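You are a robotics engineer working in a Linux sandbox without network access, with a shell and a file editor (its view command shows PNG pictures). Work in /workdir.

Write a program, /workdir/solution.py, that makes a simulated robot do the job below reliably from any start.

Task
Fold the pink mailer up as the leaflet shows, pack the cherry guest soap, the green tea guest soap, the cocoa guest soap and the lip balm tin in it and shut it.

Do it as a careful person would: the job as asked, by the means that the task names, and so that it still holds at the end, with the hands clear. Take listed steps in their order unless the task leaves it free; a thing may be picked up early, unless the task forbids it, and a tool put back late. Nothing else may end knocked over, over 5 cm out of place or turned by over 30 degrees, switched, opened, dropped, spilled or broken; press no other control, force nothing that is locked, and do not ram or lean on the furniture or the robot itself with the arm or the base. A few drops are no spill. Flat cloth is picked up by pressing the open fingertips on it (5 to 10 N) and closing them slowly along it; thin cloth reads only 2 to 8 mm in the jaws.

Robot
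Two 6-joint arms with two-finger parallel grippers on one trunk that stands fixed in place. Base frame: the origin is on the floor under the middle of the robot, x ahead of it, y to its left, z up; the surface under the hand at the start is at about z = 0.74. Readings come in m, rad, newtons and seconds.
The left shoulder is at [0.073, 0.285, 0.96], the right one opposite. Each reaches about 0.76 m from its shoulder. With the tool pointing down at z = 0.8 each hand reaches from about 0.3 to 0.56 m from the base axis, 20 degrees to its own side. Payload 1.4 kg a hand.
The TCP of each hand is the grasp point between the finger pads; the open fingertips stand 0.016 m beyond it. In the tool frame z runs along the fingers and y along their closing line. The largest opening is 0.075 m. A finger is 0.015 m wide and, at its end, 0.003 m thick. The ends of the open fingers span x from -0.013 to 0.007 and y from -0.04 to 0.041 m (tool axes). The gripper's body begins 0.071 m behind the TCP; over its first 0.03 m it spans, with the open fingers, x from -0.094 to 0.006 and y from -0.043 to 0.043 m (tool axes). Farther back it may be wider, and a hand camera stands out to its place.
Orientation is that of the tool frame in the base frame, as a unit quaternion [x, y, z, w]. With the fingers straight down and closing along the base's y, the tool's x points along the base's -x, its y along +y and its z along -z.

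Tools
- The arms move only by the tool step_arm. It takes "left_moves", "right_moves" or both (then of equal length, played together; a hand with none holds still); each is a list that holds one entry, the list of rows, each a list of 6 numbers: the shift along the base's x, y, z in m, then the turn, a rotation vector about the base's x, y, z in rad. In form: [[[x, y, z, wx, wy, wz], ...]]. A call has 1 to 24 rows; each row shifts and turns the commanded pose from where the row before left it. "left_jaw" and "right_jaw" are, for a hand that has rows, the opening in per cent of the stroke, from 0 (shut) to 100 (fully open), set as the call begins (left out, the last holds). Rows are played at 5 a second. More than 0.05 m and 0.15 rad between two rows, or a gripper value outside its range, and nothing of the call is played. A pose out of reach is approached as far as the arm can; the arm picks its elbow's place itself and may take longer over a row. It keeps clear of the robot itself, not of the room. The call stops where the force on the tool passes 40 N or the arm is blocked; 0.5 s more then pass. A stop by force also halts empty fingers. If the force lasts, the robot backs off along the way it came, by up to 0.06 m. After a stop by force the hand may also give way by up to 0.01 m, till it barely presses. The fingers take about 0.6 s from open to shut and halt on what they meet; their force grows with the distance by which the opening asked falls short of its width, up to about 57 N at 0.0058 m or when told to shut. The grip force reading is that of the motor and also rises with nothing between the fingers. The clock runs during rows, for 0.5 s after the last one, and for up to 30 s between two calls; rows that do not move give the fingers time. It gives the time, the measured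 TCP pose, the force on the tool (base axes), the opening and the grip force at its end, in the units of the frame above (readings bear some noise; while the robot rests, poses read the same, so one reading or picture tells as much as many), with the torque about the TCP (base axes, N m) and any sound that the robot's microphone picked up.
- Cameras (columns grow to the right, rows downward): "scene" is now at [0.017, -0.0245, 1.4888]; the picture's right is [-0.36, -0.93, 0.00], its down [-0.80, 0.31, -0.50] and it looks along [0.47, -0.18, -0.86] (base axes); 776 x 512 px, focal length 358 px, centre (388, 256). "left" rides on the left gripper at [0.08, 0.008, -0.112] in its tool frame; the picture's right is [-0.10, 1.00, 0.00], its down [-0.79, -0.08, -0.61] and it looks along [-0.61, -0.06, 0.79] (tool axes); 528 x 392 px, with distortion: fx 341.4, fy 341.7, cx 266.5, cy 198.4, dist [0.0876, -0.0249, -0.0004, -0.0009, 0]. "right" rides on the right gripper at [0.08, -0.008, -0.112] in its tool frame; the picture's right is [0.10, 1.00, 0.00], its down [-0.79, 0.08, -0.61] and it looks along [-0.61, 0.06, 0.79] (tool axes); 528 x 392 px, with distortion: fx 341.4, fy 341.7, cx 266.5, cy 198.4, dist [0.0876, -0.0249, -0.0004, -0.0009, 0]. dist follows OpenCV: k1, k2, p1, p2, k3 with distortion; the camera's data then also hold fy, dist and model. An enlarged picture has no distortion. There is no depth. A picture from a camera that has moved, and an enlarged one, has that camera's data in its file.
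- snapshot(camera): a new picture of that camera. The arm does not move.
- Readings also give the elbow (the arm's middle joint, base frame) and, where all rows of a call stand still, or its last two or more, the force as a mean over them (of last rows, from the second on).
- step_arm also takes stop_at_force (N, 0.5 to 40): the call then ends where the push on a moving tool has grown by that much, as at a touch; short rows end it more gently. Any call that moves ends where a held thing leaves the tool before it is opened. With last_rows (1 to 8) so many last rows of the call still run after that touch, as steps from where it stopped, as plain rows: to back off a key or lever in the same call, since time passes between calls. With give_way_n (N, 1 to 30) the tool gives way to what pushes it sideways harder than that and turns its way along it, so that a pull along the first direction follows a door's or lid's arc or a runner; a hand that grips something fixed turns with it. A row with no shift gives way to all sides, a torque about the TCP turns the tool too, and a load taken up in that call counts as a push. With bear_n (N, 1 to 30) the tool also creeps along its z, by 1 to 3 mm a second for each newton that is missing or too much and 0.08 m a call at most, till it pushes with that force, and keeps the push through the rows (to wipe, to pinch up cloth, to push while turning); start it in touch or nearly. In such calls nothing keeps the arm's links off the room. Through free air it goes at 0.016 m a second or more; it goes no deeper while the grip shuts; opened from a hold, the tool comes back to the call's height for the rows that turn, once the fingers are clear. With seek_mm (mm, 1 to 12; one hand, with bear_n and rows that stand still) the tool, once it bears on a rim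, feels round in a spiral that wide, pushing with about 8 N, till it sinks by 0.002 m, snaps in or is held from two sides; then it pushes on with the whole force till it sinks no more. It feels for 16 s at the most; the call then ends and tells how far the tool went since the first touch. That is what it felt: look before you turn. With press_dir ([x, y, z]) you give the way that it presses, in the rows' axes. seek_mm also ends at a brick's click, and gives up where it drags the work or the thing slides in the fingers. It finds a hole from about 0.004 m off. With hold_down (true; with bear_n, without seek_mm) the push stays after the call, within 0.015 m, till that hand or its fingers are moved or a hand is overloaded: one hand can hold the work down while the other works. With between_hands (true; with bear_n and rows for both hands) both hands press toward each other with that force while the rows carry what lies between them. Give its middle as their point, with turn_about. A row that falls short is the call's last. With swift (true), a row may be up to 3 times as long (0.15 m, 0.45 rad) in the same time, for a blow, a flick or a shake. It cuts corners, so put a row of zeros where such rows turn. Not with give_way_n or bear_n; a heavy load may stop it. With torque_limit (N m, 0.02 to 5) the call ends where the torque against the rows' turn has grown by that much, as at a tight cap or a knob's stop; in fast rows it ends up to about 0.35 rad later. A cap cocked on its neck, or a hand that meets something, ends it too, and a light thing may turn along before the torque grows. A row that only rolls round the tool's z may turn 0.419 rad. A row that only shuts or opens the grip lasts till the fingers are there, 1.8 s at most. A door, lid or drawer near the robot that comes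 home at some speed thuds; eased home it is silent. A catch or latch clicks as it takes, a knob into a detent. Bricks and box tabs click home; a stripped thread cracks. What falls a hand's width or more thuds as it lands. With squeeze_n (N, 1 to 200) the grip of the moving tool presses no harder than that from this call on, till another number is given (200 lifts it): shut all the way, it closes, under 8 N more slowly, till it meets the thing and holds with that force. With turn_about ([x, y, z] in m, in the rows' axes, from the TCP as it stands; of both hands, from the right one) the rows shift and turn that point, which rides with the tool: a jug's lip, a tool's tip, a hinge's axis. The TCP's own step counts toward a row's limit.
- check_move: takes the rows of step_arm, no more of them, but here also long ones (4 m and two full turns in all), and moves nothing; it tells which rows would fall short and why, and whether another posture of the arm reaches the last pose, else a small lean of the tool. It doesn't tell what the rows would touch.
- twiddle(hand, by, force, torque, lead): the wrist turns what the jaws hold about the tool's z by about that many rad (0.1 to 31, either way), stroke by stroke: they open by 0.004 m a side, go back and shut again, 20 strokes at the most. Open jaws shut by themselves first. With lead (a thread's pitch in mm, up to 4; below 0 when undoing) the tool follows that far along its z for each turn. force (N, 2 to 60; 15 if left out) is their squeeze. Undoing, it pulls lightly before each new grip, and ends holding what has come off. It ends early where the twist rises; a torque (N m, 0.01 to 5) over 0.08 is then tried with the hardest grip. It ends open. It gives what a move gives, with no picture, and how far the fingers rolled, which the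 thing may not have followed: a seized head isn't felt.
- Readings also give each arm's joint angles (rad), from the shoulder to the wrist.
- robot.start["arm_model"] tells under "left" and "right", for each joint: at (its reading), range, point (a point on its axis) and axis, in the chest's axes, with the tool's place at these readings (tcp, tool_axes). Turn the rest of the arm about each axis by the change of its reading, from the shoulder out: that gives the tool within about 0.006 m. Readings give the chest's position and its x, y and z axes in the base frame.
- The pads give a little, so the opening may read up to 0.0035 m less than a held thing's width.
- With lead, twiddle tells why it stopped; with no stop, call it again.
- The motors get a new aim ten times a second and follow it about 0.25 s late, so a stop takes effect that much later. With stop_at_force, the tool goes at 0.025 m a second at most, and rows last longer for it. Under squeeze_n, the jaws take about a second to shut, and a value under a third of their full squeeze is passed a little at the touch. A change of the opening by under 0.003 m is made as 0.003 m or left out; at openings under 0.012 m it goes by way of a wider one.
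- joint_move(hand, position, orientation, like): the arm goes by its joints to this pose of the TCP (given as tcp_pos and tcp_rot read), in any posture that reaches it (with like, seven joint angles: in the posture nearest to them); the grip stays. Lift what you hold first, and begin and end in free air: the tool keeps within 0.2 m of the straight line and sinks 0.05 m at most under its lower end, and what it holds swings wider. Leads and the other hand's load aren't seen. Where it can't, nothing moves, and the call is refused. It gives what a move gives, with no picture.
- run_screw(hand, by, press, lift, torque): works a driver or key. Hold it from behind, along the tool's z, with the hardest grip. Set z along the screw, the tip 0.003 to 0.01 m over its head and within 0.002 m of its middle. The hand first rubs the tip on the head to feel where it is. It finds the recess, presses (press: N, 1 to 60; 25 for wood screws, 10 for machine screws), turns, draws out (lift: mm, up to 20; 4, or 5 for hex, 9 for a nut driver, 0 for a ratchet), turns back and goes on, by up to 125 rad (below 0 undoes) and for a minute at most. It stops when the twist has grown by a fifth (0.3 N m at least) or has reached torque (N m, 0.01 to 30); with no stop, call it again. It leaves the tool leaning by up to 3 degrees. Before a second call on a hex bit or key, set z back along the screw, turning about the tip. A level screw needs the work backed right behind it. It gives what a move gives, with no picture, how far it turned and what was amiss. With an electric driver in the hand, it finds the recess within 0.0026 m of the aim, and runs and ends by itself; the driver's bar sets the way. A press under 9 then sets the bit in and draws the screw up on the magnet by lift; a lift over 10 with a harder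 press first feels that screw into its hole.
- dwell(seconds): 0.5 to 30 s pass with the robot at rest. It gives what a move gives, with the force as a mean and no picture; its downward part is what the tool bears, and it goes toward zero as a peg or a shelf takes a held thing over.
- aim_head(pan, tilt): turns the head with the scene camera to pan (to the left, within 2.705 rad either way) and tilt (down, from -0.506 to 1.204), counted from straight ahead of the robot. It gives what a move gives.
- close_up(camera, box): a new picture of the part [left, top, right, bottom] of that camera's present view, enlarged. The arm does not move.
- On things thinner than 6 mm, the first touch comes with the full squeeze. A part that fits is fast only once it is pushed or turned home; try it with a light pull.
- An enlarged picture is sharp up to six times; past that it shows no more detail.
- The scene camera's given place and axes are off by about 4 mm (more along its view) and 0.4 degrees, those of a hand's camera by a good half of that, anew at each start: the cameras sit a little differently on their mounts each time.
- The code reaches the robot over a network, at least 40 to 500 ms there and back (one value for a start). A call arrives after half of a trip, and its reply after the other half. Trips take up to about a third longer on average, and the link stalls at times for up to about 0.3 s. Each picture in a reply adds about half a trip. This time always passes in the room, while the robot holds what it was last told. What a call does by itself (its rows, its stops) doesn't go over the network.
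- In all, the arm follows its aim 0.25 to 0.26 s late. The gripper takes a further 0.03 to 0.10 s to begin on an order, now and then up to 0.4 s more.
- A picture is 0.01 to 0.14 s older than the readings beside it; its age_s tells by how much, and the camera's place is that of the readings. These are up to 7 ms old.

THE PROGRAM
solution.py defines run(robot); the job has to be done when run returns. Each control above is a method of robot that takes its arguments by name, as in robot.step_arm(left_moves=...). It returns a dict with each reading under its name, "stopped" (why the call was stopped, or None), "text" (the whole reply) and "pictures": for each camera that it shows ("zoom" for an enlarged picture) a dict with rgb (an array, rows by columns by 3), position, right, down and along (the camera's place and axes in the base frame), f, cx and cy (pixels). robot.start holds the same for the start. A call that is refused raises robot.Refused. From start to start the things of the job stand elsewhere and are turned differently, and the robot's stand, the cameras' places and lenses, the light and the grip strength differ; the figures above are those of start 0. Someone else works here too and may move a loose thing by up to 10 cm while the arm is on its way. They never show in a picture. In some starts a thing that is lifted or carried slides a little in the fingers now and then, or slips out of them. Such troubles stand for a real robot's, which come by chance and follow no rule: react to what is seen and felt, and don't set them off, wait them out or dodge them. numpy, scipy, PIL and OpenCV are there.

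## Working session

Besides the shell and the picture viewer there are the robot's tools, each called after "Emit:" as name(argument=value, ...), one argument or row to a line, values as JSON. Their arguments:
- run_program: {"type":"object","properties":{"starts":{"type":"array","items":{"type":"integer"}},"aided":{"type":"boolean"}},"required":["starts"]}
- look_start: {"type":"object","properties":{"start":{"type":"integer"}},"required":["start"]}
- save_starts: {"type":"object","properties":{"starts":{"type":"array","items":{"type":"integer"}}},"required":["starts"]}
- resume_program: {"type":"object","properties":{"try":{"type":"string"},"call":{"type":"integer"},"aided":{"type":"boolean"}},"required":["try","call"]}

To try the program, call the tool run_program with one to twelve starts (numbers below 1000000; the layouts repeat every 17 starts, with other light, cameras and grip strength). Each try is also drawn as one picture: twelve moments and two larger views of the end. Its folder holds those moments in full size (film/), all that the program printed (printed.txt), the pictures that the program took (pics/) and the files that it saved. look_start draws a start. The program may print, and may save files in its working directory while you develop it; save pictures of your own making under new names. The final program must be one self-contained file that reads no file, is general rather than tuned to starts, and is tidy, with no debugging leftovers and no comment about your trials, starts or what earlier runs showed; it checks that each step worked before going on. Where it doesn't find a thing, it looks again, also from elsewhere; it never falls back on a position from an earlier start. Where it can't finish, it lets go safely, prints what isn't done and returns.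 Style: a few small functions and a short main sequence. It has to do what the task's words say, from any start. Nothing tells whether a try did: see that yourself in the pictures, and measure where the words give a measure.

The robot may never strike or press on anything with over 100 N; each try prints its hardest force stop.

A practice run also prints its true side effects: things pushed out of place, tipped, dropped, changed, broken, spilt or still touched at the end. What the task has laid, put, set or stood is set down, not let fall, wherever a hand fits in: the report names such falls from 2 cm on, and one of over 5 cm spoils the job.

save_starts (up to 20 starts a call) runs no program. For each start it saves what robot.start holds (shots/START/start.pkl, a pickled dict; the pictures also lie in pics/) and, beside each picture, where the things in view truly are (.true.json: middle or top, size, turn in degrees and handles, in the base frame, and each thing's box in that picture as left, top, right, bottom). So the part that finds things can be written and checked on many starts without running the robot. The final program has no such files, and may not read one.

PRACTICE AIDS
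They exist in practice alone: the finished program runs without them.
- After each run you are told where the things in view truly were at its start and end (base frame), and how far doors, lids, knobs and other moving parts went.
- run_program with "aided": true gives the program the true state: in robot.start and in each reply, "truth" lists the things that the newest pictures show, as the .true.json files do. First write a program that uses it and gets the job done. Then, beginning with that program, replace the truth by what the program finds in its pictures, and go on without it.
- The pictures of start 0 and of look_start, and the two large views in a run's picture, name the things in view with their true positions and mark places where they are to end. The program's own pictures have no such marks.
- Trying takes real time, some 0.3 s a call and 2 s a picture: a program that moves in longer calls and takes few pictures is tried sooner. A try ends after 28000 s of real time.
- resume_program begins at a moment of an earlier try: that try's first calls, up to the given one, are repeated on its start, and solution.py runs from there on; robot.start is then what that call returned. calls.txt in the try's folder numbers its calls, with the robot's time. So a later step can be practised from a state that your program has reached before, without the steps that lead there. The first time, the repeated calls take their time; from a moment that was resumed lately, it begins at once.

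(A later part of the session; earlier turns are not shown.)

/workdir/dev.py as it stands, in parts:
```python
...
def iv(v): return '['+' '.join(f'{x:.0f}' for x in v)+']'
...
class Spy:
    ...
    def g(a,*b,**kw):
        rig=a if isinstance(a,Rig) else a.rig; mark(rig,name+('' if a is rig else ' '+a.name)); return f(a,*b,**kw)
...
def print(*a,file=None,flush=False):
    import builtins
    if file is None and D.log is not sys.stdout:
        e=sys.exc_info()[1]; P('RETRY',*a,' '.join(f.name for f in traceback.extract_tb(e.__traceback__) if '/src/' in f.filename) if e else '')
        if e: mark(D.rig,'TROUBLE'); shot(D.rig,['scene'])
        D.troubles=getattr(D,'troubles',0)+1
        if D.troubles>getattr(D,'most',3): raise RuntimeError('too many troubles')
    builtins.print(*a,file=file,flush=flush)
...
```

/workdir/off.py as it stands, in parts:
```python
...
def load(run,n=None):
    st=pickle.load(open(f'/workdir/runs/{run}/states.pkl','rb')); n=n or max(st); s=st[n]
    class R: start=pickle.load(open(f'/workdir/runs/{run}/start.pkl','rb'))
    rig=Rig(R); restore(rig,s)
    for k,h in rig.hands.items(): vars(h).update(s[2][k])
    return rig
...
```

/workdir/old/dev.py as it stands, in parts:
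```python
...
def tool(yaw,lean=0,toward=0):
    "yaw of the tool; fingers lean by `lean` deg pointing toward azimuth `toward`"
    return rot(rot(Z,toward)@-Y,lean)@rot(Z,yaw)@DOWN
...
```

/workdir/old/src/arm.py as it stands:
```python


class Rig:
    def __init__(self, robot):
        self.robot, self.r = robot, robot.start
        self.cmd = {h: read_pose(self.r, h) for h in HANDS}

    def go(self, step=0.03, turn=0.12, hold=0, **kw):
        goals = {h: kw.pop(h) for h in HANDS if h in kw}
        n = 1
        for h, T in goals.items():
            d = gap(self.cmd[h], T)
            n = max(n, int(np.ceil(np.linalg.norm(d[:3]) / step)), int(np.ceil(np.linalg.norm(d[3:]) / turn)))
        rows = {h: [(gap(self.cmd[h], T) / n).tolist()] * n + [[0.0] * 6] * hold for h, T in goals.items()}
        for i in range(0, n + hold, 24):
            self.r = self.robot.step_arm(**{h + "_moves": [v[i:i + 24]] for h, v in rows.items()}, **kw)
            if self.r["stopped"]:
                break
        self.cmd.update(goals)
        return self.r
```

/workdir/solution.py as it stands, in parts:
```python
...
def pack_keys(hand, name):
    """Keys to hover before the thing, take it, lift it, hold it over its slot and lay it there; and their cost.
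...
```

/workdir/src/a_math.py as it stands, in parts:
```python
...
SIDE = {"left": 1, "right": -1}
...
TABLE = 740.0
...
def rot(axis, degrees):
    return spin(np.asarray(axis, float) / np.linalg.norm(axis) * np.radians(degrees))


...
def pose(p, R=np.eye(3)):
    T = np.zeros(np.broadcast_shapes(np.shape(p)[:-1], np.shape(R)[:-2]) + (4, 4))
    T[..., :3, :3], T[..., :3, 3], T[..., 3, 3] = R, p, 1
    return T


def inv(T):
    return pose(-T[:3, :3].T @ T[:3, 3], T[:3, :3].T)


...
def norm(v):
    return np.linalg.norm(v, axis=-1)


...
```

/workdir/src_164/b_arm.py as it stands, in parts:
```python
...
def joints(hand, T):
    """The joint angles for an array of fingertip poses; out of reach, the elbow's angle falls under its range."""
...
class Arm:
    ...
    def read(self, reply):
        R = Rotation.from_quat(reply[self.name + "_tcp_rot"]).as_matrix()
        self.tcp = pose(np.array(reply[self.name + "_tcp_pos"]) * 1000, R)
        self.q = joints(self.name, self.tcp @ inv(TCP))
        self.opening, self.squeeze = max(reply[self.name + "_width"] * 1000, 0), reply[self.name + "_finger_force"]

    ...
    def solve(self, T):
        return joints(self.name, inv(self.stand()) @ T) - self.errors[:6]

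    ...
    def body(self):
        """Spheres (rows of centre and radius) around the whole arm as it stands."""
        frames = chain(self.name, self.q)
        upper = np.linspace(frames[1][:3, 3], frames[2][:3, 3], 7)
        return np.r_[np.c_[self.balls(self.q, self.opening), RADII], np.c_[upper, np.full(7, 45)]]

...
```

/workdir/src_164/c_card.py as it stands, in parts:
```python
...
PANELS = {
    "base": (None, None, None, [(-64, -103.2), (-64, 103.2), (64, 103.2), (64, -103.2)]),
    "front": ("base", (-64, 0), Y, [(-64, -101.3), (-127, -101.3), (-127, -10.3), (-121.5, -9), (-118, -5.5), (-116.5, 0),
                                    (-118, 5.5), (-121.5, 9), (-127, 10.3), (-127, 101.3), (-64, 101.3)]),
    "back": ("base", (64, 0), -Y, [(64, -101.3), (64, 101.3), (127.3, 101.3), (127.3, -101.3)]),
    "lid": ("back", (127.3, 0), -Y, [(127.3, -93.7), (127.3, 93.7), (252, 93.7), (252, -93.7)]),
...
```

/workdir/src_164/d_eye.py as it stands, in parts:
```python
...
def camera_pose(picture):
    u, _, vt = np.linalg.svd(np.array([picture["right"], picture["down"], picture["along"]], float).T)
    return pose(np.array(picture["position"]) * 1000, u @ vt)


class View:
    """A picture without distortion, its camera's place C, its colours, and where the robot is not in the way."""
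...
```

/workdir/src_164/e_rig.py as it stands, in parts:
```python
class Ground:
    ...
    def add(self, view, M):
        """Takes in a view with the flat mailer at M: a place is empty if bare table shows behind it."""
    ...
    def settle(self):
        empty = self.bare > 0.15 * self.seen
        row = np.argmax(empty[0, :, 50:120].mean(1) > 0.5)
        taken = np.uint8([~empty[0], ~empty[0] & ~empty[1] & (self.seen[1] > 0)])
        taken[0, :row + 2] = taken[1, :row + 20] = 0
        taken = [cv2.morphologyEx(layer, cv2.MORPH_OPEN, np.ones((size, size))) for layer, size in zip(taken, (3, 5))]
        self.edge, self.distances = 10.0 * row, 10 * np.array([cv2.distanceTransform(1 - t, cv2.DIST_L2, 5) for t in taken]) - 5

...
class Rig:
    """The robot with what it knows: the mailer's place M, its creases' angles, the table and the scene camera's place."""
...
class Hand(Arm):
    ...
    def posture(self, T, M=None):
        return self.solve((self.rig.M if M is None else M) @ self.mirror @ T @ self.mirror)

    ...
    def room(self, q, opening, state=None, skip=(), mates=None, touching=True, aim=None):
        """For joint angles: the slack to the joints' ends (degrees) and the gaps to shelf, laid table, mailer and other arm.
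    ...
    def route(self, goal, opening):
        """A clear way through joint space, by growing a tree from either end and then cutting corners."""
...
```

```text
truly, at the end (base frame, m): pink mailer middle [0.382, -0.043, 0.741], turned -96.0 degrees; cherry guest soap middle [0.411, 0.008, 0.752], turned 172.0 degrees; pink mailer inside top [0.386, -0.044, 0.743], turned -96.0 degrees; green tea guest soap middle [0.362, -0.029, 0.752], turned 174.0 degrees; sample board middle [0.352, -0.38, 0.744], turned 77.0 degrees; order board middle [0.382, 0.32, 0.744], turned -120.0 degrees; pink mailer right wall top middle [0.371, -0.143, 0.805], turned to 90.2 degrees (shut 90.0, open 0.0); pink mailer right outer wall middle [0.371, -0.146, 0.773], turned to 89.6 degrees (shut 90.0, open 0.0); pink mailer right lid wing middle [0.372, -0.135, 0.779], turned to 89.1 degrees (shut 90.0, open 0.0); pink mailer right back ear middle [0.406, -0.146, 0.771], turned to 89.6 degrees (shut 90.0, open 0.0); pink mailer left wall top middle [0.392, 0.056, 0.805], turned to 89.8 degrees (shut 90.0, open 0.0); pink mailer left front ear middle [0.357, 0.06, 0.772], turned to 89.6 degrees (shut 90.0, open 0.0); pink mailer lid middle [0.382, -0.043, 0.802], turned to 90.9 degrees (shut 90.0, open 0.0); pink mailer left outer wall middle [0.393, 0.06, 0.773], turned to 89.6 degrees (shut 90.0, open 0.0); pink mailer left inner wall middle [0.392, 0.053, 0.774], turned to 89.5 degrees (shut 90.0, open 0.0); pink mailer left lid wing middle [0.391, 0.049, 0.779], turned to 89.1 degrees (shut 90.0, open 0.0)
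truly, parts that move: pink mailer right back ear turns from 90 (shut) to 0 (open) degrees: 0 at the start, -6.1 to 156.8 on the way, 89.6 at the end; pink mailer left outer wall turns from 90 (shut) to 0 (open) degrees: 0 at the start, 0 to 90.4 on the way, 89.6 at the end; pink mailer left wall top turns from 90 (shut) to 0 (open) degrees: 0 at the start, 0 to 91.2 on the way, 89.8 at the end; pink mailer left front ear turns from 90 (shut) to 0 (open) degrees: -0 at the start, -0 to 159.3 on the way, 89.6 at the end; pink mailer left inner wall turns from 90 (shut) to 0 (open) degrees: 0 at the start, 0 to 110.6 on the way, 89.5 at the end; pink mailer right outer wall turns from 90 (shut) to 0 (open) degrees: 0 at the start, 0 to 90.4 on the way, 89.6 at the end; pink mailer right wall top turns from 90 (shut) to 0 (open) degrees: 0 at the start, 0 to 98.2 on the way, 90.2 at the end; pink mailer right lid wing turns from 90 (shut) to 0 (open) degrees: 0 at the start, 0 to 142.5 on the way, 89.1 at the end
The mailer is folded, packed and shut.

start 212: the program ran to its end; ended at 853 s after 496 calls; force stops 0; side effects: none; picture: runs/164_start212/film.png
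truly, at the start (base frame, m): pink mailer middle [0.317, -0.068, 0.741], turned -85.0 degrees; cherry guest soap middle [0.292, 0.235, 0.757], turned -107.0 degrees; pink mailer inside top [0.321, -0.067, 0.743], turned -85.0 degrees; green tea guest soap middle [0.388, 0.206, 0.757], turned -107.0 degrees; cocoa guest soap middle [0.401, -0.453, 0.757], turned 67.0 degrees; pink mailer left outer wall middle [0.306, 0.067, 0.741], turned to 0.0 degrees (shut 90.0, open 0.0); pink mailer left wall top middle [0.303, 0.102, 0.741], turned to 0.0 degrees (shut 90.0, open 0.0); pink mailer right inner wall middle [0.334, -0.271, 0.741], turned to 0.0 degrees (shut 90.0, open 0.0); pink mailer left inner wall middle [0.3, 0.136, 0.741], turned to 0.0 degrees (shut 90.0, open 0.0); pink mailer left back ear middle [0.4, 0.068, 0.741], turned to 0.0 degrees (shut 90.0, open 0.0); pink mailer right wall top middle [0.331, -0.237, 0.741], turned to 0.0 degrees (shut 90.0, open 0.0); pink mailer right outer wall middle [0.329, -0.202, 0.741], turned to 0.0 degrees (shut 90.0, open 0.0); pink mailer left front ear middle [0.212, 0.052, 0.741], turned to -0.0 degrees (shut 90.0, open 0.0); sample board middle [0.355, -0.434, 0.744], turned 67.0 degrees; pink mailer right back ear middle [0.422, -0.188, 0.741], turned to 0.0 degrees (shut 90.0, open 0.0); order board middle [0.34, 0.221, 0.744], turned -107.0 degrees
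truly, at the end (base frame, m): pink mailer middle [0.378, -0.046, 0.741], turned -102.0 degrees; cherry guest soap middle [0.419, -0.004, 0.752], turned 176.0 degrees; pink mailer inside top [0.382, -0.046, 0.743], turned -102.0 degrees; green tea guest soap middle [0.361, -0.03, 0.752], turned 168.0 degrees; sample board middle [0.355, -0.434, 0.744], turned 67.0 degrees; order board middle [0.34, 0.221, 0.744], turned -107.0 degrees; pink mailer right wall top middle [0.357, -0.144, 0.805], turned to 90.1 degrees (shut 90.0, open 0.0); pink mailer right outer wall middle [0.357, -0.147, 0.773], turned to 89.6 degrees (shut 90.0, open 0.0); pink mailer right lid wing middle [0.359, -0.136, 0.779], turned to 89.1 degrees (shut 90.0, open 0.0); pink mailer right back ear middle [0.391, -0.151, 0.771], turned to 89.6 degrees (shut 90.0, open 0.0); pink mailer lid middle [0.378, -0.046, 0.802], turned to 91.0 degrees (shut 90.0, open 0.0); pink mailer left wall top middle [0.398, 0.053, 0.805], turned to 89.2 degrees (shut 90.0, open 0.0); pink mailer left outer wall middle [0.399, 0.056, 0.773], turned to 89.6 degrees (shut 90.0, open 0.0); pink mailer tuck flap middle [0.318, -0.033, 0.772], turned to 88.6 degrees (shut 90.0, open 0.0); pink mailer front wall middle [0.315, -0.032, 0.773], turned to 89.2 degrees (shut 90.0, open 0.0); pink mailer back wall middle [0.44, -0.059, 0.773], turned to 91.1 degrees (shut 90.0, open 0.0)
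truly, parts that move: pink mailer left outer wall turns from 90 (shut) to 0 (open) degrees: 0 at the start, 0 to 90.4 on the way, 89.6 at the end; pink mailer left wall top turns from 90 (shut) to 0 (open) degrees: 0 at the start, 0 to 90.5 on the way, 89.2 at the end; pink mailer right inner wall turns from 90 (shut) to 0 (open) degrees: 0 at the start, -1.4 to 107.1 on the way, 89.3 at the end; pink mailer left inner wall turns from 90 (shut) to 0 (open) degrees: 0 at the start, 0 to 116.8 on the way, 90.1 at the end; pink mailer left back ear turns from 90 (shut) to 0 (open) degrees: 0 at the start, -0.8 to 154 on the way, 89.6 at the end; pink mailer right wall top turns from 90 (shut) to 0 (open) degrees: 0 at the start, -1.4 to 98.2 on the way, 90.1 at the end; pink mailer right outer wall turns from 90 (shut) to 0 (open) degrees: 0 at the start, 0 to 90.4 on the way, 89.6 at the end; pink mailer left front ear turns from 90 (shut) to 0 (open) degrees: -0 at the start, -0.1 to 157.1 on the way, 89.6 at the end
Trouble: the lid does not stay shut.
The mailer is folded, packed and shut.

start 213: the program ran to its end; ended at 952 s after 503 calls; force stops 0; side effects: none; picture: runs/164_start213/film.png
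truly, at the start (base frame, m): pink mailer middle [0.384, -0.077, 0.741], turned -68.0 degrees; cherry guest soap middle [0.445, 0.204, 0.757], turned -92.0 degrees; pink mailer inside top [0.388, -0.076, 0.743], turned -68.0 degrees; green tea guest soap middle [0.545, 0.201, 0.757], turned -92.0 degrees; cocoa guest soap middle [0.438, -0.454, 0.757], turned -63.0 degrees; lip balm tin middle [0.528, -0.41, 0.757], turned -63.0 degrees; pink mailer left front ear middle [0.249, 0.007, 0.741], turned to -0.0 degrees (shut 90.0, open 0.0); pink mailer left outer wall middle [0.334, 0.048, 0.741], turned to 0.0 degrees (shut 90.0, open 0.0); pink mailer left wall top middle [0.321, 0.081, 0.741], turned to 0.0 degrees (shut 90.0, open 0.0); pink mailer left inner wall middle [0.308, 0.113, 0.741], turned to 0.0 degrees (shut 90.0, open 0.0); pink mailer right front ear middle [0.344, -0.231, 0.741], turned to -0.0 degrees (shut 90.0, open 0.0); pink mailer front wall middle [0.296, -0.112, 0.741], turned to 0.0 degrees (shut 90.0, open 0.0); pink mailer left back ear middle [0.424, 0.077, 0.741], turned to 0.0 degrees (shut 90.0, open 0.0); pink mailer right outer wall middle [0.434, -0.202, 0.741], turned to 0.0 degrees (shut 90.0, open 0.0); pink mailer right wall top middle [0.447, -0.235, 0.741], turned to 0.0 degrees (shut 90.0, open 0.0); pink mailer right inner wall middle [0.46, -0.267, 0.741], turned to 0.0 degrees (shut 90.0, open 0.0)
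truly, at the end (base frame, m): pink mailer middle [0.394, -0.046, 0.741], turned -107.0 degrees; cherry guest soap middle [0.439, -0.01, 0.752], turned 169.0 degrees; pink mailer inside top [0.398, -0.047, 0.743], turned -107.0 degrees; pink mailer right wall top middle [0.365, -0.141, 0.805], turned to 88.7 degrees (shut 90.0, open 0.0); pink mailer right outer wall middle [0.364, -0.145, 0.773], turned to 89.6 degrees (shut 90.0, open 0.0); sample board middle [0.483, -0.432, 0.744], turned -63.0 degrees; pink mailer right inner wall middle [0.366, -0.138, 0.774], turned to 90.7 degrees (shut 90.0, open 0.0); pink mailer right lid wing middle [0.367, -0.134, 0.779], turned to 89.1 degrees (shut 90.0, open 0.0); pink mailer right front ear middle [0.331, -0.131, 0.772], turned to 89.6 degrees (shut 90.0, open 0.0); order board middle [0.495, 0.202, 0.744], turned -92.0 degrees; pink mailer lid middle [0.395, -0.046, 0.802], turned to 90.9 degrees (shut 90.0, open 0.0); pink mailer left front ear middle [0.39, 0.06, 0.772], turned to 89.6 degrees (shut 90.0, open 0.0); pink mailer left wall top middle [0.424, 0.05, 0.805], turned to 85.9 degrees (shut 90.0, open 0.0); pink mailer back wall middle [0.455, -0.064, 0.773], turned to 91.2 degrees (shut 90.0, open 0.0); pink mailer left outer wall middle [0.425, 0.053, 0.773], turned to 89.6 degrees (shut 90.0, open 0.0); pink mailer tuck flap middle [0.336, -0.028, 0.772], turned to 88.7 degrees (shut 90.0, open 0.0)
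truly, parts that move: pink mailer left front ear turns from 90 (shut) to 0 (open) degrees: -0 at the start, -0 to 162 on the way, 89.6 at the end; pink mailer left outer wall turns from 90 (shut) to 0 (open) degrees: 0 at the start, 0 to 91.1 on the way, 89.6 at the end; pink mailer left wall top turns from 90 (shut) to 0 (open) degrees: 0 at the start, -0.4 to 87.1 on the way, 85.9 at the end; pink mailer left inner wall turns from 90 (shut) to 0 (open) degrees: 0 at the start, -0.9 to 122.5 on the way, 93.4 at the end; pink mailer right front ear turns from 90 (shut) to 0 (open) degrees: -0 at the start, -0 to 157.8 on the way, 89.6 at the end; pink mailer front wall turns from 90 (shut) to 0 (open) degrees: 0 at the start, 0 to 90.1 on the way, 89.2 at the end; pink mailer left back ear turns from 90 (shut) to 0 (open) degrees: 0 at the start, -0.9 to 157.4 on the way, 89.6 at the end; pink mailer right outer wall turns from 90 (shut) to 0 (open) degrees: 0 at the start, 0 to 90.4 on the way, 89.6 at the end
The mailer is folded, packed and shut.

start 214: the program ran to its end; ended at 764 s after 439 calls; force stops 0; side effects: none; picture: runs/164_start214/film.png
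truly, at the start (base frame, m): pink mailer middle [0.471, -0.1, 0.741], turned -114.0 degrees; cherry guest soap middle [0.455, 0.191, 0.757], turned -63.0 degrees; green tea guest soap middle [0.544, 0.237, 0.757], turned -63.0 degrees; cocoa guest soap middle [0.421, -0.45, 0.757], turned -90.0 degrees; lip balm tin middle [0.521, -0.45, 0.757], turned -90.0 degrees; pink mailer right front ear middle [0.333, -0.18, 0.741], turned to -0.0 degrees (shut 90.0, open 0.0); pink mailer front wall middle [0.384, -0.062, 0.741], turned to 0.0 degrees (shut 90.0, open 0.0); pink mailer left front ear middle [0.436, 0.056, 0.741], turned to -0.0 degrees (shut 90.0, open 0.0); pink mailer right wall top middle [0.403, -0.255, 0.741], turned to 0.0 degrees (shut 90.0, open 0.0); pink mailer right outer wall middle [0.417, -0.223, 0.741], turned to 0.0 degrees (shut 90.0, open 0.0); pink mailer right inner wall middle [0.39, -0.287, 0.741], turned to 0.0 degrees (shut 90.0, open 0.0); pink mailer right back ear middle [0.506, -0.255, 0.741], turned to 0.0 degrees (shut 90.0, open 0.0); pink mailer left outer wall middle [0.525, 0.024, 0.741], turned to 0.0 degrees (shut 90.0, open 0.0); pink mailer left wall top middle [0.539, 0.056, 0.741], turned to 0.0 degrees (shut 90.0, open 0.0); pink mailer back wall middle [0.559, -0.138, 0.741], turned to -0.0 degrees (shut 90.0, open 0.0); pink mailer left inner wall middle [0.553, 0.088, 0.741], turned to 0.0 degrees (shut 90.0, open 0.0)
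truly, at the end (base frame, m): pink mailer middle [0.404, -0.061, 0.741], turned -101.0 degrees; cherry guest soap middle [0.446, -0.027, 0.752], turned 171.0 degrees; pink mailer inside top [0.408, -0.062, 0.743], turned -101.0 degrees; green tea guest soap middle [0.391, -0.05, 0.752], turned 162.0 degrees; pink mailer right wall top middle [0.384, -0.159, 0.805], turned to 89.7 degrees (shut 90.0, open 0.0); pink mailer right front ear middle [0.349, -0.152, 0.772], turned to 89.6 degrees (shut 90.0, open 0.0); pink mailer right outer wall middle [0.384, -0.163, 0.773], turned to 89.6 degrees (shut 90.0, open 0.0); pink mailer right lid wing middle [0.386, -0.152, 0.779], turned to 89.1 degrees (shut 90.0, open 0.0); pink mailer right inner wall middle [0.385, -0.156, 0.774], turned to 89.6 degrees (shut 90.0, open 0.0); pink mailer right back ear middle [0.418, -0.166, 0.771], turned to 89.6 degrees (shut 90.0, open 0.0); sample board middle [0.471, -0.45, 0.744], turned -90.0 degrees; order board middle [0.499, 0.214, 0.744], turned -63.0 degrees; pink mailer lid middle [0.404, -0.061, 0.802], turned to 90.9 degrees (shut 90.0, open 0.0); pink mailer front wall middle [0.341, -0.049, 0.773], turned to 89.2 degrees (shut 90.0, open 0.0); pink mailer tuck flap middle [0.344, -0.049, 0.772], turned to 88.7 degrees (shut 90.0, open 0.0); pink mailer left front ear middle [0.389, 0.044, 0.772], turned to 89.6 degrees (shut 90.0, open 0.0)
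truly, parts that move: pink mailer right front ear turns from 90 (shut) to 0 (open) degrees: -0 at the start, -0 to 157.3 on the way, 89.6 at the end; pink mailer front wall turns from 90 (shut) to 0 (open) degrees: 0 at the start, 0 to 90.1 on the way, 89.2 at the end; pink mailer left front ear turns from 90 (shut) to 0 (open) degrees: -0 at the start, -0 to 150 on the way, 89.6 at the end; pink mailer right wall top turns from 90 (shut) to 0 (open) degrees: 0 at the start, 0 to 98.4 on the way, 89.7 at the end; pink mailer right outer wall turns from 90 (shut) to 0 (open) degrees: 0 at the start, 0 to 90.4 on the way, 89.6 at the end; pink mailer right inner wall turns from 90 (shut) to 0 (open) degrees: 0 at the start, 0 to 108.1 on the way, 89.6 at the end; pink mailer right back ear turns from 90 (shut) to 0 (open) degrees: 0 at the start, -3.4 to 160.1 on the way, 89.6 at the end; pink mailer left outer wall turns from 90 (shut) to 0 (open) degrees: 0 at the start, 0 to 90.4 on the way, 89.6 at the end
The mailer is folded, packed and shut.

start 215: the program ran to its end; ended at 787 s after 437 calls; force stops 0; side effects: none; picture: runs/164_start215/film.png
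truly, at the start (base frame, m): pink mailer middle [0.396, -0.042, 0.741], turned -115.0 degrees; cherry guest soap middle [0.328, 0.274, 0.757], turned -89.0 degrees; pink mailer inside top [0.4, -0.044, 0.743], turned -115.0 degrees; green tea guest soap middle [0.428, 0.276, 0.757], turned -89.0 degrees; cocoa guest soap middle [0.321, -0.35, 0.757], turned -90.0 degrees; lip balm tin middle [0.421, -0.35, 0.757], turned -90.0 degrees; pink mailer right inner wall middle [0.308, -0.227, 0.741], turned to 0.0 degrees (shut 90.0, open 0.0); pink mailer right wall top middle [0.323, -0.196, 0.741], turned to 0.0 degrees (shut 90.0, open 0.0); pink mailer right back ear middle [0.426, -0.199, 0.741], turned to 0.0 degrees (shut 90.0, open 0.0); pink mailer right outer wall middle [0.338, -0.164, 0.741], turned to 0.0 degrees (shut 90.0, open 0.0); sample board middle [0.371, -0.35, 0.744], turned -90.0 degrees; pink mailer right lid wing middle [0.519, -0.228, 0.741], turned to 0.0 degrees (shut 90.0, open 0.0); pink mailer front wall middle [0.31, -0.002, 0.741], turned to 0.0 degrees (shut 90.0, open 0.0); pink mailer right front ear middle [0.256, -0.118, 0.741], turned to -0.0 degrees (shut 90.0, open 0.0); pink mailer left front ear middle [0.366, 0.114, 0.741], turned to -0.0 degrees (shut 90.0, open 0.0); pink mailer back wall middle [0.482, -0.083, 0.741], turned to -0.0 degrees (shut 90.0, open 0.0)
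truly, at the end (base frame, m): pink mailer middle [0.397, -0.033, 0.741], turned -99.0 degrees; cherry guest soap middle [0.433, 0.013, 0.752], turned 175.0 degrees; pink mailer inside top [0.401, -0.033, 0.743], turned -99.0 degrees; green tea guest soap middle [0.377, -0.023, 0.752], turned 171.0 degrees; sample board middle [0.371, -0.35, 0.744], turned -90.0 degrees; order board middle [0.378, 0.275, 0.744], turned -89.0 degrees; pink mailer right wall top middle [0.381, -0.132, 0.805], turned to 89.4 degrees (shut 90.0, open 0.0); pink mailer right outer wall middle [0.38, -0.135, 0.773], turned to 89.6 degrees (shut 90.0, open 0.0); pink mailer right front ear middle [0.345, -0.126, 0.772], turned to 89.6 degrees (shut 90.0, open 0.0); pink mailer right inner wall middle [0.381, -0.128, 0.774], turned to 90.0 degrees (shut 90.0, open 0.0); pink mailer right lid wing middle [0.382, -0.124, 0.779], turned to 89.1 degrees (shut 90.0, open 0.0); pink mailer right back ear middle [0.415, -0.137, 0.771], turned to 89.6 degrees (shut 90.0, open 0.0); pink mailer left wall top middle [0.413, 0.066, 0.805], turned to 84.9 degrees (shut 90.0, open 0.0); pink mailer left front ear middle [0.378, 0.072, 0.772], turned to 89.6 degrees (shut 90.0, open 0.0); pink mailer left outer wall middle [0.414, 0.07, 0.773], turned to 89.6 degrees (shut 90.0, open 0.0); pink mailer left inner wall middle [0.412, 0.062, 0.774], turned to 94.4 degrees (shut 90.0, open 0.0)
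truly, parts that move: pink mailer right inner wall turns from 90 (shut) to 0 (open) degrees: 0 at the start, 0 to 109.5 on the way, 90 at the end; pink mailer right wall top turns from 90 (shut) to 0 (open) degrees: 0 at the start, -0.1 to 98.2 on the way, 89.4 at the end; pink mailer right back ear turns from 90 (shut) to 0 (open) degrees: 0 at the start, -4.8 to 151.8 on the way, 89.6 at the end; pink mailer right outer wall turns from 90 (shut) to 0 (open) degrees: 0 at the start, 0 to 90.4 on the way, 89.6 at the end; pink mailer right lid wing turns from 90 (shut) to 0 (open) degrees: 0 at the start, 0 to 142.9 on the way, 89.1 at the end; pink mailer front wall turns from 90 (shut) to 0 (open) degrees: 0 at the start, 0 to 89.7 on the way, 89.2 at the end; pink mailer right front ear turns from 90 (shut) to 0 (open) degrees: -0 at the start, -0 to 164.3 on the way, 89.6 at the end; pink mailer left front ear turns from 90 (shut) to 0 (open) degrees: -0 at the start, -0 to 156.5 on the way, 89.6 at the end
The mailer is folded, packed and shut.

start 216: the program ran to its end; ended at 737 s after 464 calls; force stops 0; side effects: none; picture: runs/164_start216/film.png
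truly, at the start (base frame, m): pink mailer middle [0.326, 0.039, 0.741], turned -133.0 degrees; cherry guest soap middle [0.286, 0.295, 0.757], turned -73.0 degrees; pink mailer inside top [0.329, 0.037, 0.743], turned -133.0 degrees; green tea guest soap middle [0.381, 0.325, 0.757], turned -73.0 degrees; cocoa guest soap middle [0.426, -0.349, 0.757], turned 67.0 degrees; lip balm tin middle [0.334, -0.31, 0.757], turned 67.0 degrees; pink mailer front wall middle [0.256, 0.104, 0.741], turned to 0.0 degrees (shut 90.0, open 0.0); pink mailer left front ear middle [0.344, 0.198, 0.741], turned to -0.0 degrees (shut 90.0, open 0.0); pink mailer left outer wall middle [0.418, 0.139, 0.741], turned to 0.0 degrees (shut 90.0, open 0.0); pink mailer left wall top middle [0.441, 0.164, 0.741], turned to 0.0 degrees (shut 90.0, open 0.0); pink mailer right outer wall middle [0.235, -0.06, 0.741], turned to 0.0 degrees (shut 90.0, open 0.0); pink mailer left inner wall middle [0.465, 0.19, 0.741], turned to 0.0 degrees (shut 90.0, open 0.0); pink mailer right wall top middle [0.211, -0.085, 0.741], turned to 0.0 degrees (shut 90.0, open 0.0); pink mailer right back ear middle [0.308, -0.119, 0.741], turned to 0.0 degrees (shut 90.0, open 0.0); pink mailer right inner wall middle [0.188, -0.111, 0.741], turned to 0.0 degrees (shut 90.0, open 0.0); pink mailer back wall middle [0.397, -0.025, 0.741], turned to -0.0 degrees (shut 90.0, open 0.0)
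truly, at the end (base frame, m): pink mailer middle [0.366, -0.021, 0.741], turned -95.0 degrees; cherry guest soap middle [0.398, 0.021, 0.752], turned 173.0 degrees; pink mailer inside top [0.37, -0.021, 0.743], turned -95.0 degrees; green tea guest soap middle [0.346, -0.01, 0.752], turned 171.0 degrees; order board middle [0.334, 0.31, 0.744], turned -73.0 degrees; sample board middle [0.38, -0.33, 0.744], turned 67.0 degrees; pink mailer right outer wall middle [0.358, -0.124, 0.773], turned to 89.6 degrees (shut 90.0, open 0.0); pink mailer right lid wing middle [0.358, -0.113, 0.779], turned to 89.1 degrees (shut 90.0, open 0.0); pink mailer right back ear middle [0.392, -0.123, 0.771], turned to 89.6 degrees (shut 90.0, open 0.0); pink mailer left wall top middle [0.374, 0.079, 0.804], turned to 90.5 degrees (shut 90.0, open 0.0); pink mailer left front ear middle [0.339, 0.082, 0.772], turned to 89.6 degrees (shut 90.0, open 0.0); pink mailer left outer wall middle [0.374, 0.083, 0.773], turned to 89.6 degrees (shut 90.0, open 0.0); pink mailer left inner wall middle [0.374, 0.075, 0.773], turned to 88.9 degrees (shut 90.0, open 0.0); pink mailer left lid wing middle [0.373, 0.071, 0.779], turned to 89.1 degrees (shut 90.0, open 0.0); pink mailer left back ear middle [0.409, 0.076, 0.771], turned to 89.6 degrees (shut 90.0, open 0.0); pink mailer lid middle [0.366, -0.021, 0.802], turned to 90.9 degrees (shut 90.0, open 0.0)
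truly, parts that move: pink mailer front wall turns from 90 (shut) to 0 (open) degrees: 0 at the start, 0 to 91.7 on the way, 89.2 at the end; pink mailer left front ear turns from 90 (shut) to 0 (open) degrees: -0 at the start, -0 to 160.9 on the way, 89.6 at the end; pink mailer left outer wall turns from 90 (shut) to 0 (open) degrees: 0 at the start, 0 to 90.4 on the way, 89.6 at the end; pink mailer left wall top turns from 90 (shut) to 0 (open) degrees: 0 at the start, 0 to 98.1 on the way, 90.5 at the end; pink mailer right outer wall turns from 90 (shut) to 0 (open) degrees: 0 at the start, 0 to 90.4 on the way, 89.6 at the end; pink mailer left inner wall turns from 90 (shut) to 0 (open) degrees: 0 at the start, 0 to 108.4 on the way, 88.9 at the end; pink mailer right wall top turns from 90 (shut) to 0 (open) degrees: 0 at the start, -0.1 to 98.2 on the way, 89.5 at the end; pink mailer right back ear turns from 90 (shut) to 0 (open) degrees: 0 at the start, -5.9 to 161.1 on the way, 89.6 at the end
The mailer is folded, packed and shut.

start 217: the program ran to its end; ended at 868 s after 471 calls; force stops 0; side effects: none; picture: runs/164_start217/film.png
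truly, at the start (base frame, m): pink mailer middle [0.373, -0.16, 0.741], turned -86.0 degrees; cherry guest soap middle [0.438, 0.176, 0.757], turned 101.0 degrees; pink mailer inside top [0.377, -0.16, 0.743], turned -86.0 degrees; green tea guest soap middle [0.34, 0.156, 0.757], turned 101.0 degrees; cocoa guest soap middle [0.433, -0.527, 0.757], turned 73.0 degrees; lip balm tin middle [0.338, -0.497, 0.757], turned 73.0 degrees; pink mailer left front ear middle [0.269, -0.039, 0.741], turned to -0.0 degrees (shut 90.0, open 0.0); pink mailer right inner wall middle [0.389, -0.363, 0.741], turned to 0.0 degrees (shut 90.0, open 0.0); pink mailer left wall top middle [0.359, 0.01, 0.741], turned to 0.0 degrees (shut 90.0, open 0.0); pink mailer left outer wall middle [0.362, -0.025, 0.741], turned to 0.0 degrees (shut 90.0, open 0.0); pink mailer right wall top middle [0.386, -0.329, 0.741], turned to 0.0 degrees (shut 90.0, open 0.0); pink mailer left inner wall middle [0.357, 0.044, 0.741], turned to 0.0 degrees (shut 90.0, open 0.0); sample board middle [0.386, -0.512, 0.744], turned 73.0 degrees; pink mailer right front ear middle [0.289, -0.295, 0.741], turned to -0.0 degrees (shut 90.0, open 0.0); pink mailer right outer wall middle [0.383, -0.294, 0.741], turned to 0.0 degrees (shut 90.0, open 0.0); pink mailer front wall middle [0.278, -0.167, 0.741], turned to 0.0 degrees (shut 90.0, open 0.0)
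truly, at the end (base frame, m): pink mailer middle [0.369, -0.079, 0.741], turned -106.0 degrees; cherry guest soap middle [0.414, -0.042, 0.752], turned -11.0 degrees; pink mailer inside top [0.373, -0.08, 0.743], turned -106.0 degrees; green tea guest soap middle [0.349, -0.069, 0.752], turned 161.0 degrees; pink mailer right wall top middle [0.342, -0.176, 0.804], turned to 90.4 degrees (shut 90.0, open 0.0); pink mailer right outer wall middle [0.341, -0.179, 0.773], turned to 89.6 degrees (shut 90.0, open 0.0); pink mailer right lid wing middle [0.344, -0.168, 0.779], turned to 89.1 degrees (shut 90.0, open 0.0); pink mailer right inner wall middle [0.343, -0.172, 0.773], turned to 88.9 degrees (shut 90.0, open 0.0); pink mailer right front ear middle [0.307, -0.166, 0.772], turned to 89.6 degrees (shut 90.0, open 0.0); pink mailer right back ear middle [0.375, -0.185, 0.771], turned to 89.6 degrees (shut 90.0, open 0.0); sample board middle [0.386, -0.512, 0.744], turned 73.0 degrees; order board middle [0.389, 0.166, 0.744], turned 101.0 degrees; pink mailer lid middle [0.37, -0.079, 0.802], turned to 91.0 degrees (shut 90.0, open 0.0); pink mailer back wall middle [0.43, -0.097, 0.773], turned to 91.1 degrees (shut 90.0, open 0.0); pink mailer tuck flap middle [0.31, -0.062, 0.772], turned to 88.6 degrees (shut 90.0, open 0.0); pink mailer front wall middle [0.307, -0.061, 0.773], turned to 89.2 degrees (shut 90.0, open 0.0)
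truly, parts that move: pink mailer left front ear turns from 90 (shut) to 0 (open) degrees: -0 at the start, -0 to 158.4 on the way, 89.6 at the end; pink mailer right inner wall turns from 90 (shut) to 0 (open) degrees: 0 at the start, -2.6 to 104.4 on the way, 88.9 at the end; pink mailer left wall top turns from 90 (shut) to 0 (open) degrees: 0 at the start, 0 to 98.4 on the way, 90.6 at the end; pink mailer left outer wall turns from 90 (shut) to 0 (open) degrees: 0 at the start, 0 to 90.5 on the way, 89.6 at the end; pink mailer right wall top turns from 90 (shut) to 0 (open) degrees: 0 at the start, -2.9 to 98.4 on the way, 90.4 at the end; pink mailer left inner wall turns from 90 (shut) to 0 (open) degrees: 0 at the start, 0 to 107.4 on the way, 88.7 at the end; pink mailer right front ear turns from 90 (shut) to 0 (open) degrees: -0 at the start, -0 to 159.6 on the way, 89.6 at the end; pink mailer right outer wall turns from 90 (shut) to 0 (open) degrees: 0 at the start, 0 to 90.4 on the way, 89.6 at the end
The mailer is folded, packed and shut.
```

View /workdir/runs/164_start209/film.png

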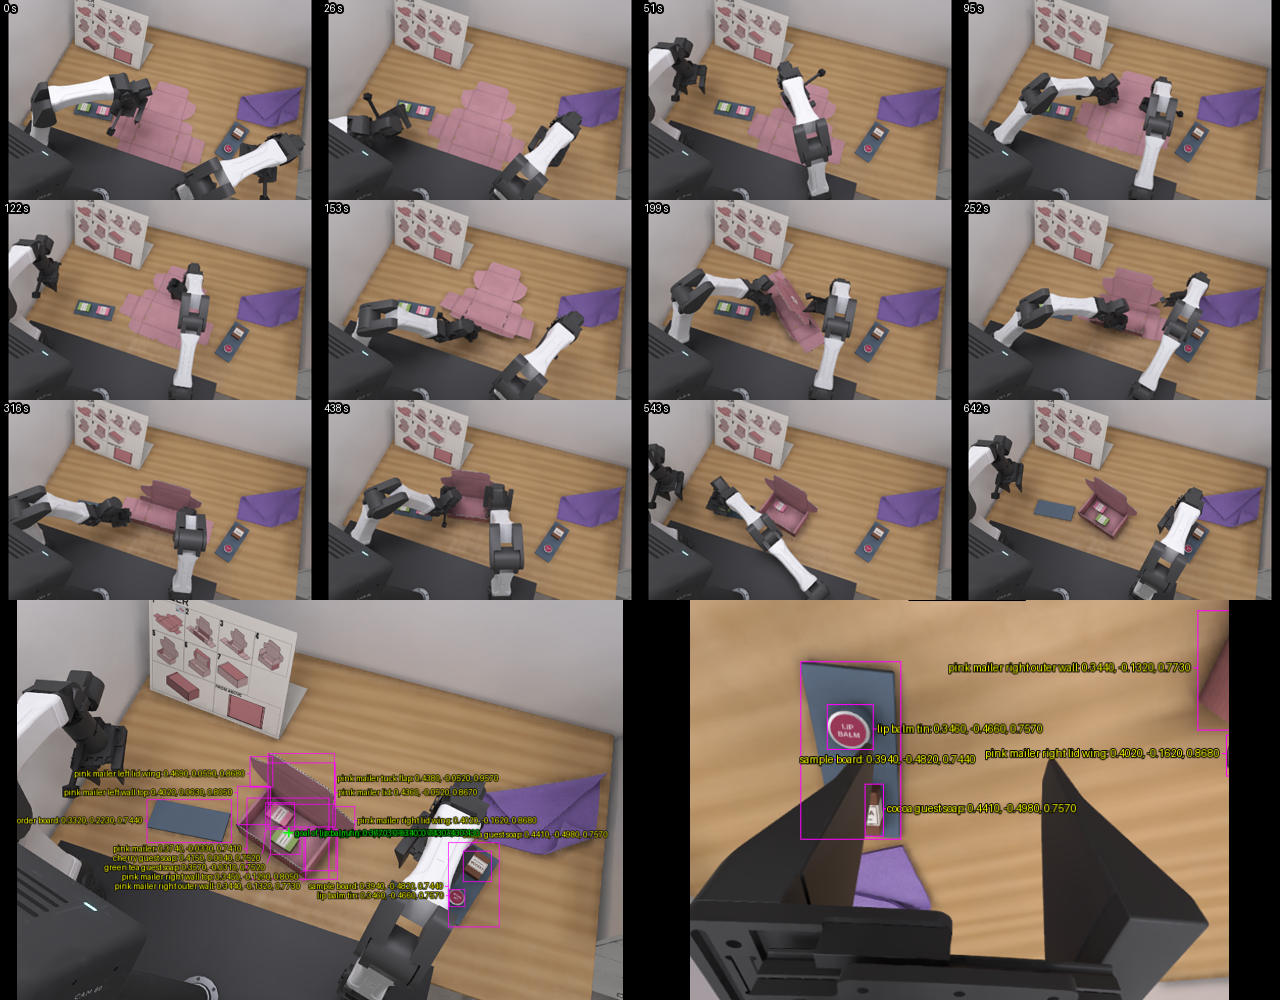

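```bash
cd /workdir; for r in runs/162_start*/; do grep "^LEFT" $r/log.txt | python3 -c "
import sys
for l in sys.stdin:
    d=eval(l[l.index('{'):]); print('$r',[d.get(k) for k in ('left_top','left_inner','right_top','right_inner')])"; done; ls runs/164_start209 | head; tail -30 runs/164_start209/calls.txt | tr '\n' ';'; cat runs/164_start206/printed.txt | head
```

```text
runs/162_start12/ [89, 90, 90, 90]
runs/162_start16/ [90, 89, 89, 90]
runs/162_start19/ [88, 91, 94, 86]
runs/162_start204/ [91, 88, 90, 89]
runs/162_start205/ [90, 89, 91, 88]
runs/162_start24/ [90, 90, 91, 88]
runs/162_start25/ [80, 100, 90, 90]
runs/162_start27/ [91, 88, 88, 91]
runs/162_start28/ [90, 90, 90, 90]
runs/162_start32/ [91, 89, 91, 89]
calls.txt
film
film.png
pics
printed.txt
solution.py
376 595.3 s close_up;377 598.8 s step_arm;378 598.9 s close_up;379 604.1 s step_arm;380 604.9 s step_arm;381 605.9 s step_arm;382 607.0 s step_arm;383 608.6 s step_arm;384 610.2 s step_arm;385 610.3 s close_up;386 610.4 s close_up;387 614.0 s step_arm;388 614.0 s close_up;389 619.7 s step_arm;390 620.5 s step_arm;391 621.5 s step_arm;392 622.6 s step_arm;393 624.2 s step_arm;394 626.0 s step_arm;395 626.0 s close_up;396 626.1 s close_up;397 629.6 s step_arm;398 629.7 s close_up;399 635.1 s step_arm;400 635.9 s step_arm;401 636.9 s step_arm;402 638.0 s step_arm;403 639.7 s step_arm;404 640.6 s step_arm;405 641.6 s step_arm;Trouble: the green tea soap has slipped out.
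Trouble: the cocoa soap has slipped out.
The mailer is folded, packed and shut.
```

```bash
cd /workdir; cat > t9.py <<'E'
exec(open('dev.py').read())
import json
from PIL import Image
R='runs/164_start209/'
def pic(f):
    p=json.load(open(f)); p['rgb']=np.array(Image.open(f[:-4]+'png').convert('RGB')); return p
class Rb: start=pickle.load(open('shots/5/start.pkl','rb'))
rig=Rig(Rb); rig.M=pose([294,-122,TABLE],rot(Z,0))
for h in rig.hands.values(): h.q=h.solve(pose([300,410*SIDE[h.name],990],tool(20*SIDE[h.name])))
park={h:h.q for h in rig.hands.values()}
fs=sorted(glob.glob(R+'pics/*_zoom.json'))[:26]; S=json.load(open(R+'pics/000_scene.json')); print(S)
views=[]
for i,f in enumerate(fs):
    p=pic(f); C=camera_pose(p); sc=norm(np.array(p['position'])-S['position'])<0.01
    for h in park: h.q=park[h]
    if not sc and i>3:
        h=rig.hands['left' if i<14 else 'right']; h.q=joints(h.name,C@inv(h.mount))
    print(f[-13:-10],'scene' if sc else iv(C[:3,3]),iv(100*C[:3,2]),end='; ')
    if (not sc and i>3) or i==25: views.append(View(p,C,np.concatenate([h.body() for h in park])))
for v in views: rig.ground.add(v,rig.M)
rig.ground.settle(); g=rig.ground
pickle.dump([(v.picture,v.C,v.balls) for v in views],open('v209.pkl','wb'))
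im=np.uint8(np.clip(np.dstack([g.distances[0]*4+40*(g.distances[0]>0),g.distances[1]*4+40*(g.distances[1]>0),g.seen[1]*40]),0,255))[::-1,::-1]
im=cv2.resize(im,None,fx=6,fy=6,interpolation=0); cv2.circle(im,(int((790+498)/10*6),int((1090-441)/10*6)),6,(255,255,255),-1)
cv2.imwrite('pics/m.png',im)
E
python3 t9.py
```

```text
{'position': [-0.0009, -0.244, 1.8744], 'right': [0.3176, -0.9482, 0.0], 'down': [-0.8636, -0.2892, -0.413], 'along': [0.3916, 0.1312, -0.9107], 'f': 608.7, 'cx': 388.0, 'cy': 256.0, 'age_s': 0.075}Traceback (most recent call last):
  File "/workdir/t9.py", line 18, in <module>
    print(f[-13:-10],'scene' if sc else iv(C[:3,3]),iv(100*C[:3,2]),end='; ')
    ~~~~~^^^^^^^^^^^^^^^^^^^^^^^^^^^^^^^^^^^^^^^^^^^^^^^^^^^^^^^^^^^^^^^^^^^^
TypeError: print() got an unexpected keyword argument 'end'
```

View /workdir/pics/m.png

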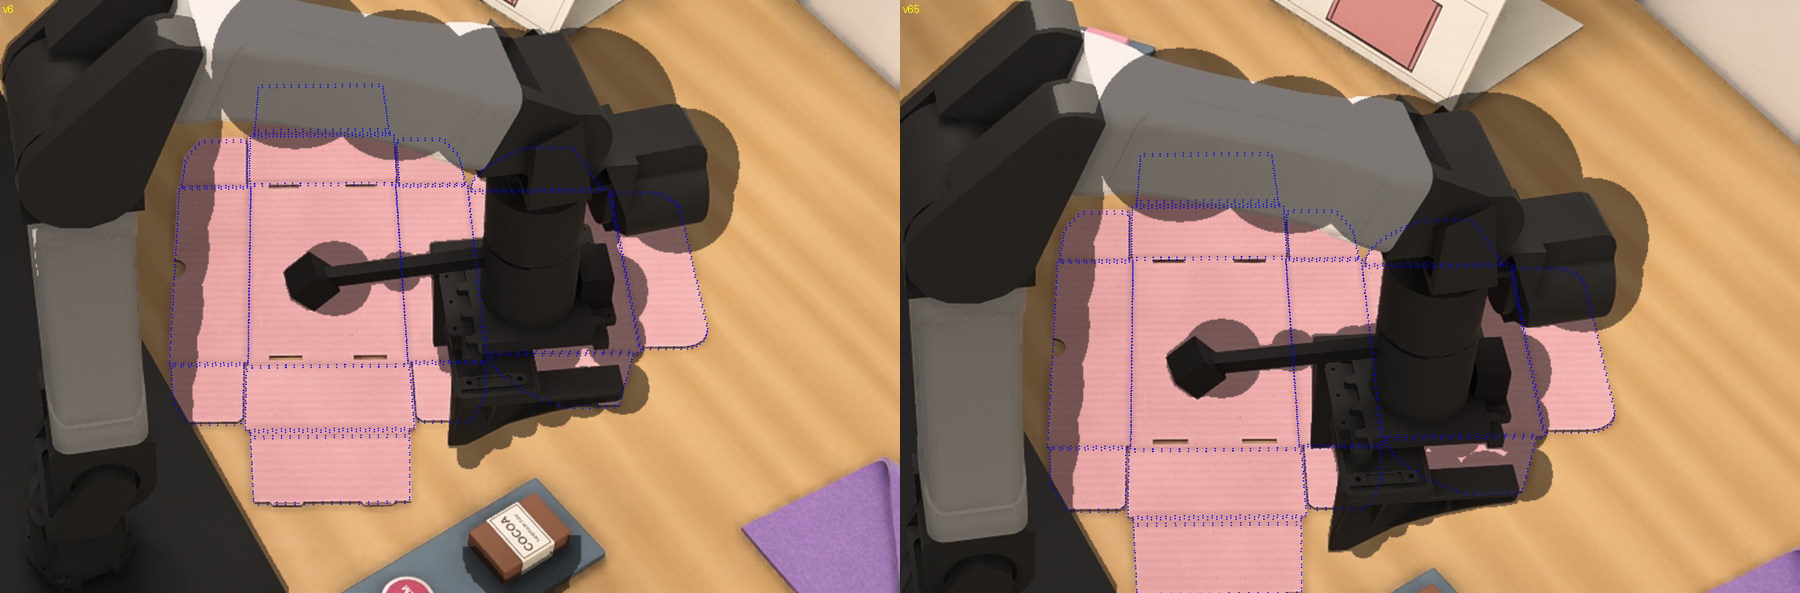

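```bash
cd /workdir; sed -i "s/,end='; ')/)/" t9.py; python3 t9.py | tr '\n' ';'
```

```text
{'position': [-0.0009, -0.244, 1.8744], 'right': [0.3176, -0.9482, 0.0], 'down': [-0.8636, -0.2892, -0.413], 'along': [0.3916, 0.1312, -0.9107], 'f': 608.7, 'cx': 388.0, 'cy': 256.0, 'age_s': 0.075};001 [194 6 1066] [62 -6 -78];002 [115 -532 1104] [61 5 -79];005 scene [39 13 -91];006 scene [39 13 -91];009 [369 64 1048] [18 -42 -89];011 [93 -172 1030] [67 21 -71];013 [137 17 972] [78 -35 -51];016 [256 90 1028] [20 -44 -87];018 [198 67 1067] [21 -52 -83];021 [358 217 965] [-30 -83 -48];023 [220 16 1083] [-1 -17 -98];025 [511 81 1006] [-51 -62 -59];028 [239 276 1058] [6 -41 -91];032 [300 317 1073] [4 -28 -96];036 [95 -182 1026] [73 11 -67];038 [184 -127 1039] [55 24 -80];041 [274 -345 1016] [-6 75 -66];044 [218 -100 1088] [3 -6 -100];047 [460 -177 1088] [-36 29 -89];049 [451 -192 1089] [-19 2 -98];052 [183 55 988] [65 -54 -54];054 [261 -215 1063] [30 9 -95];057 [418 -193 1010] [-28 -43 -86];059 [150 -511 1020] [66 42 -62];062 scene [39 13 -91];063 scene [39 13 -91];
```

View /workdir/pics/m.png

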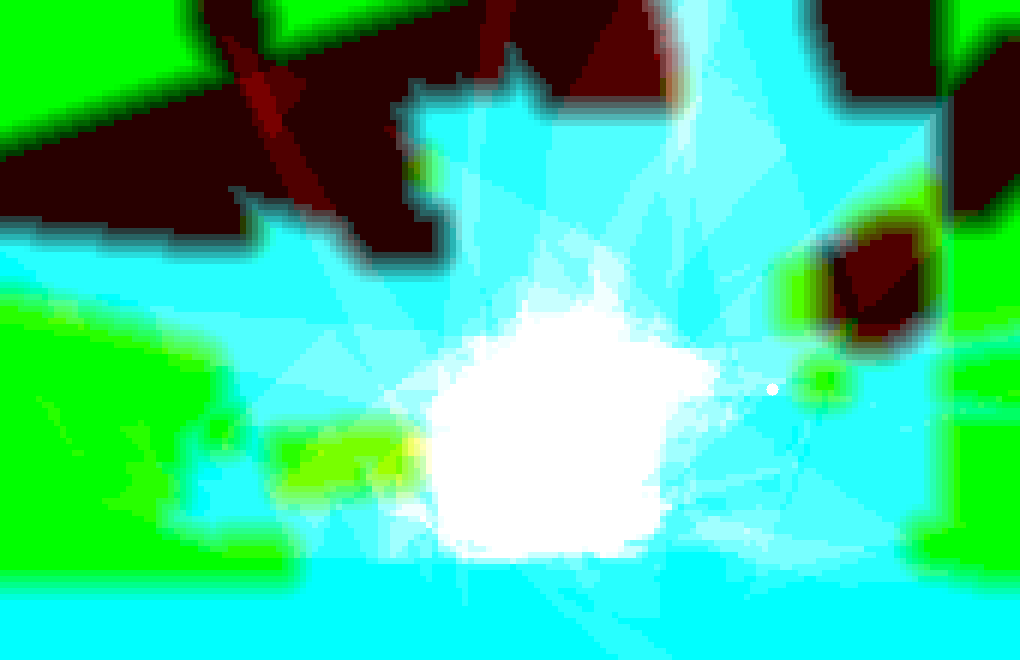

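```bash
cd /workdir; cat > t8.py <<'E'
exec(open('dev.py').read())
class Rb: start=pickle.load(open('shots/5/start.pkl','rb'))
rig=Rig(Rb); rig.M=pose([294,-122,TABLE],rot(Z,0))
for h in rig.hands.values(): h.q=h.aim=h.solve(pose([300,410*SIDE[h.name],990],tool(20*SIDE[h.name])))
for a in pickle.load(open('v209.pkl','rb')): rig.ground.add(View(*a),rig.M)
rig.ground.settle()
rig.M=pose([374,-33,TABLE],rot(Z,-17)); rig.angles={n:90 for n in PANELS if n!='base' and not any(k in n for k in ('lid','tuck','wing'))}
h=rig.hands['right']
for dx,dy in ((0,0),(20,-20),(40,-40),(60,-60)):
  for yaw in (71,161):
    rig.goods['cocoa soap']=pose([441+dx,-498+dy,748],rot(Z,yaw))
    keys,c=pack_keys(h,'cocoa soap'); q=h.posture(keys[0].T)
    t=time.time()
    try: r=len(h.route(q,70))
    except Trouble as e: r=e
    print(dx,yaw,iv(np.degrees(q)),h.room(q,70,{},touching=False),r,round(time.time()-t,1))
E
python3 t8.py
```

```text
   choose r pack_keys 2.0 5>92 [28 140 32 16 99]
0 71 [-30 42 83 54 5 78] [ 33.5 226.7  44.9 205.   99. ] 1 0.0
   choose r pack_keys 1.7 5>2 [29 140 32 16 99]
0 161 [-27 45 77 53 -1 -8] [ 35.2 181.1  36.9 253.8  99. ] 1 0.0
   choose r pack_keys 2.1 5>-88 [21 140 37 16 99]
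20 71 [-26 47 74 60 -5 -97] [ 21.3 252.2  44.9 232.4  99. ] 1 0.0
   choose r pack_keys 1.9 15>2 [42 139 23 16 99]
20 161 [-29 39 88 38 -3 -10] [ 49.7 167.6  43.  252.6  99. ] 1 0.0
   choose r pack_keys 2.2 0>0 [18 142 37 15 99]
40 71 [-24 53 63 64 -0 -95] [ 22.7 269.   37.  246.4  99. ] 1 0.0
   choose r pack_keys 2.1 20>2 [46 139 18 16 99]
40 161 [-30 40 88 33 -4 -11] [ 55.3 174.5  38.4 261.7  99. ] 1 0.0
   choose r pack_keys 2.6 10>92 [14 148 19 10 99]
60 71 [-21 61 51 68 10 -92] [ 20.  274.6  37.9 239.9  99. ] 1 0.0
   choose r pack_keys 5.5 30>2 [41 130 16 5 99]
60 161 [-32 37 97 17 -7 -12] [ 68.5 171.   34.  263.7  99. ] 1 0.0
```

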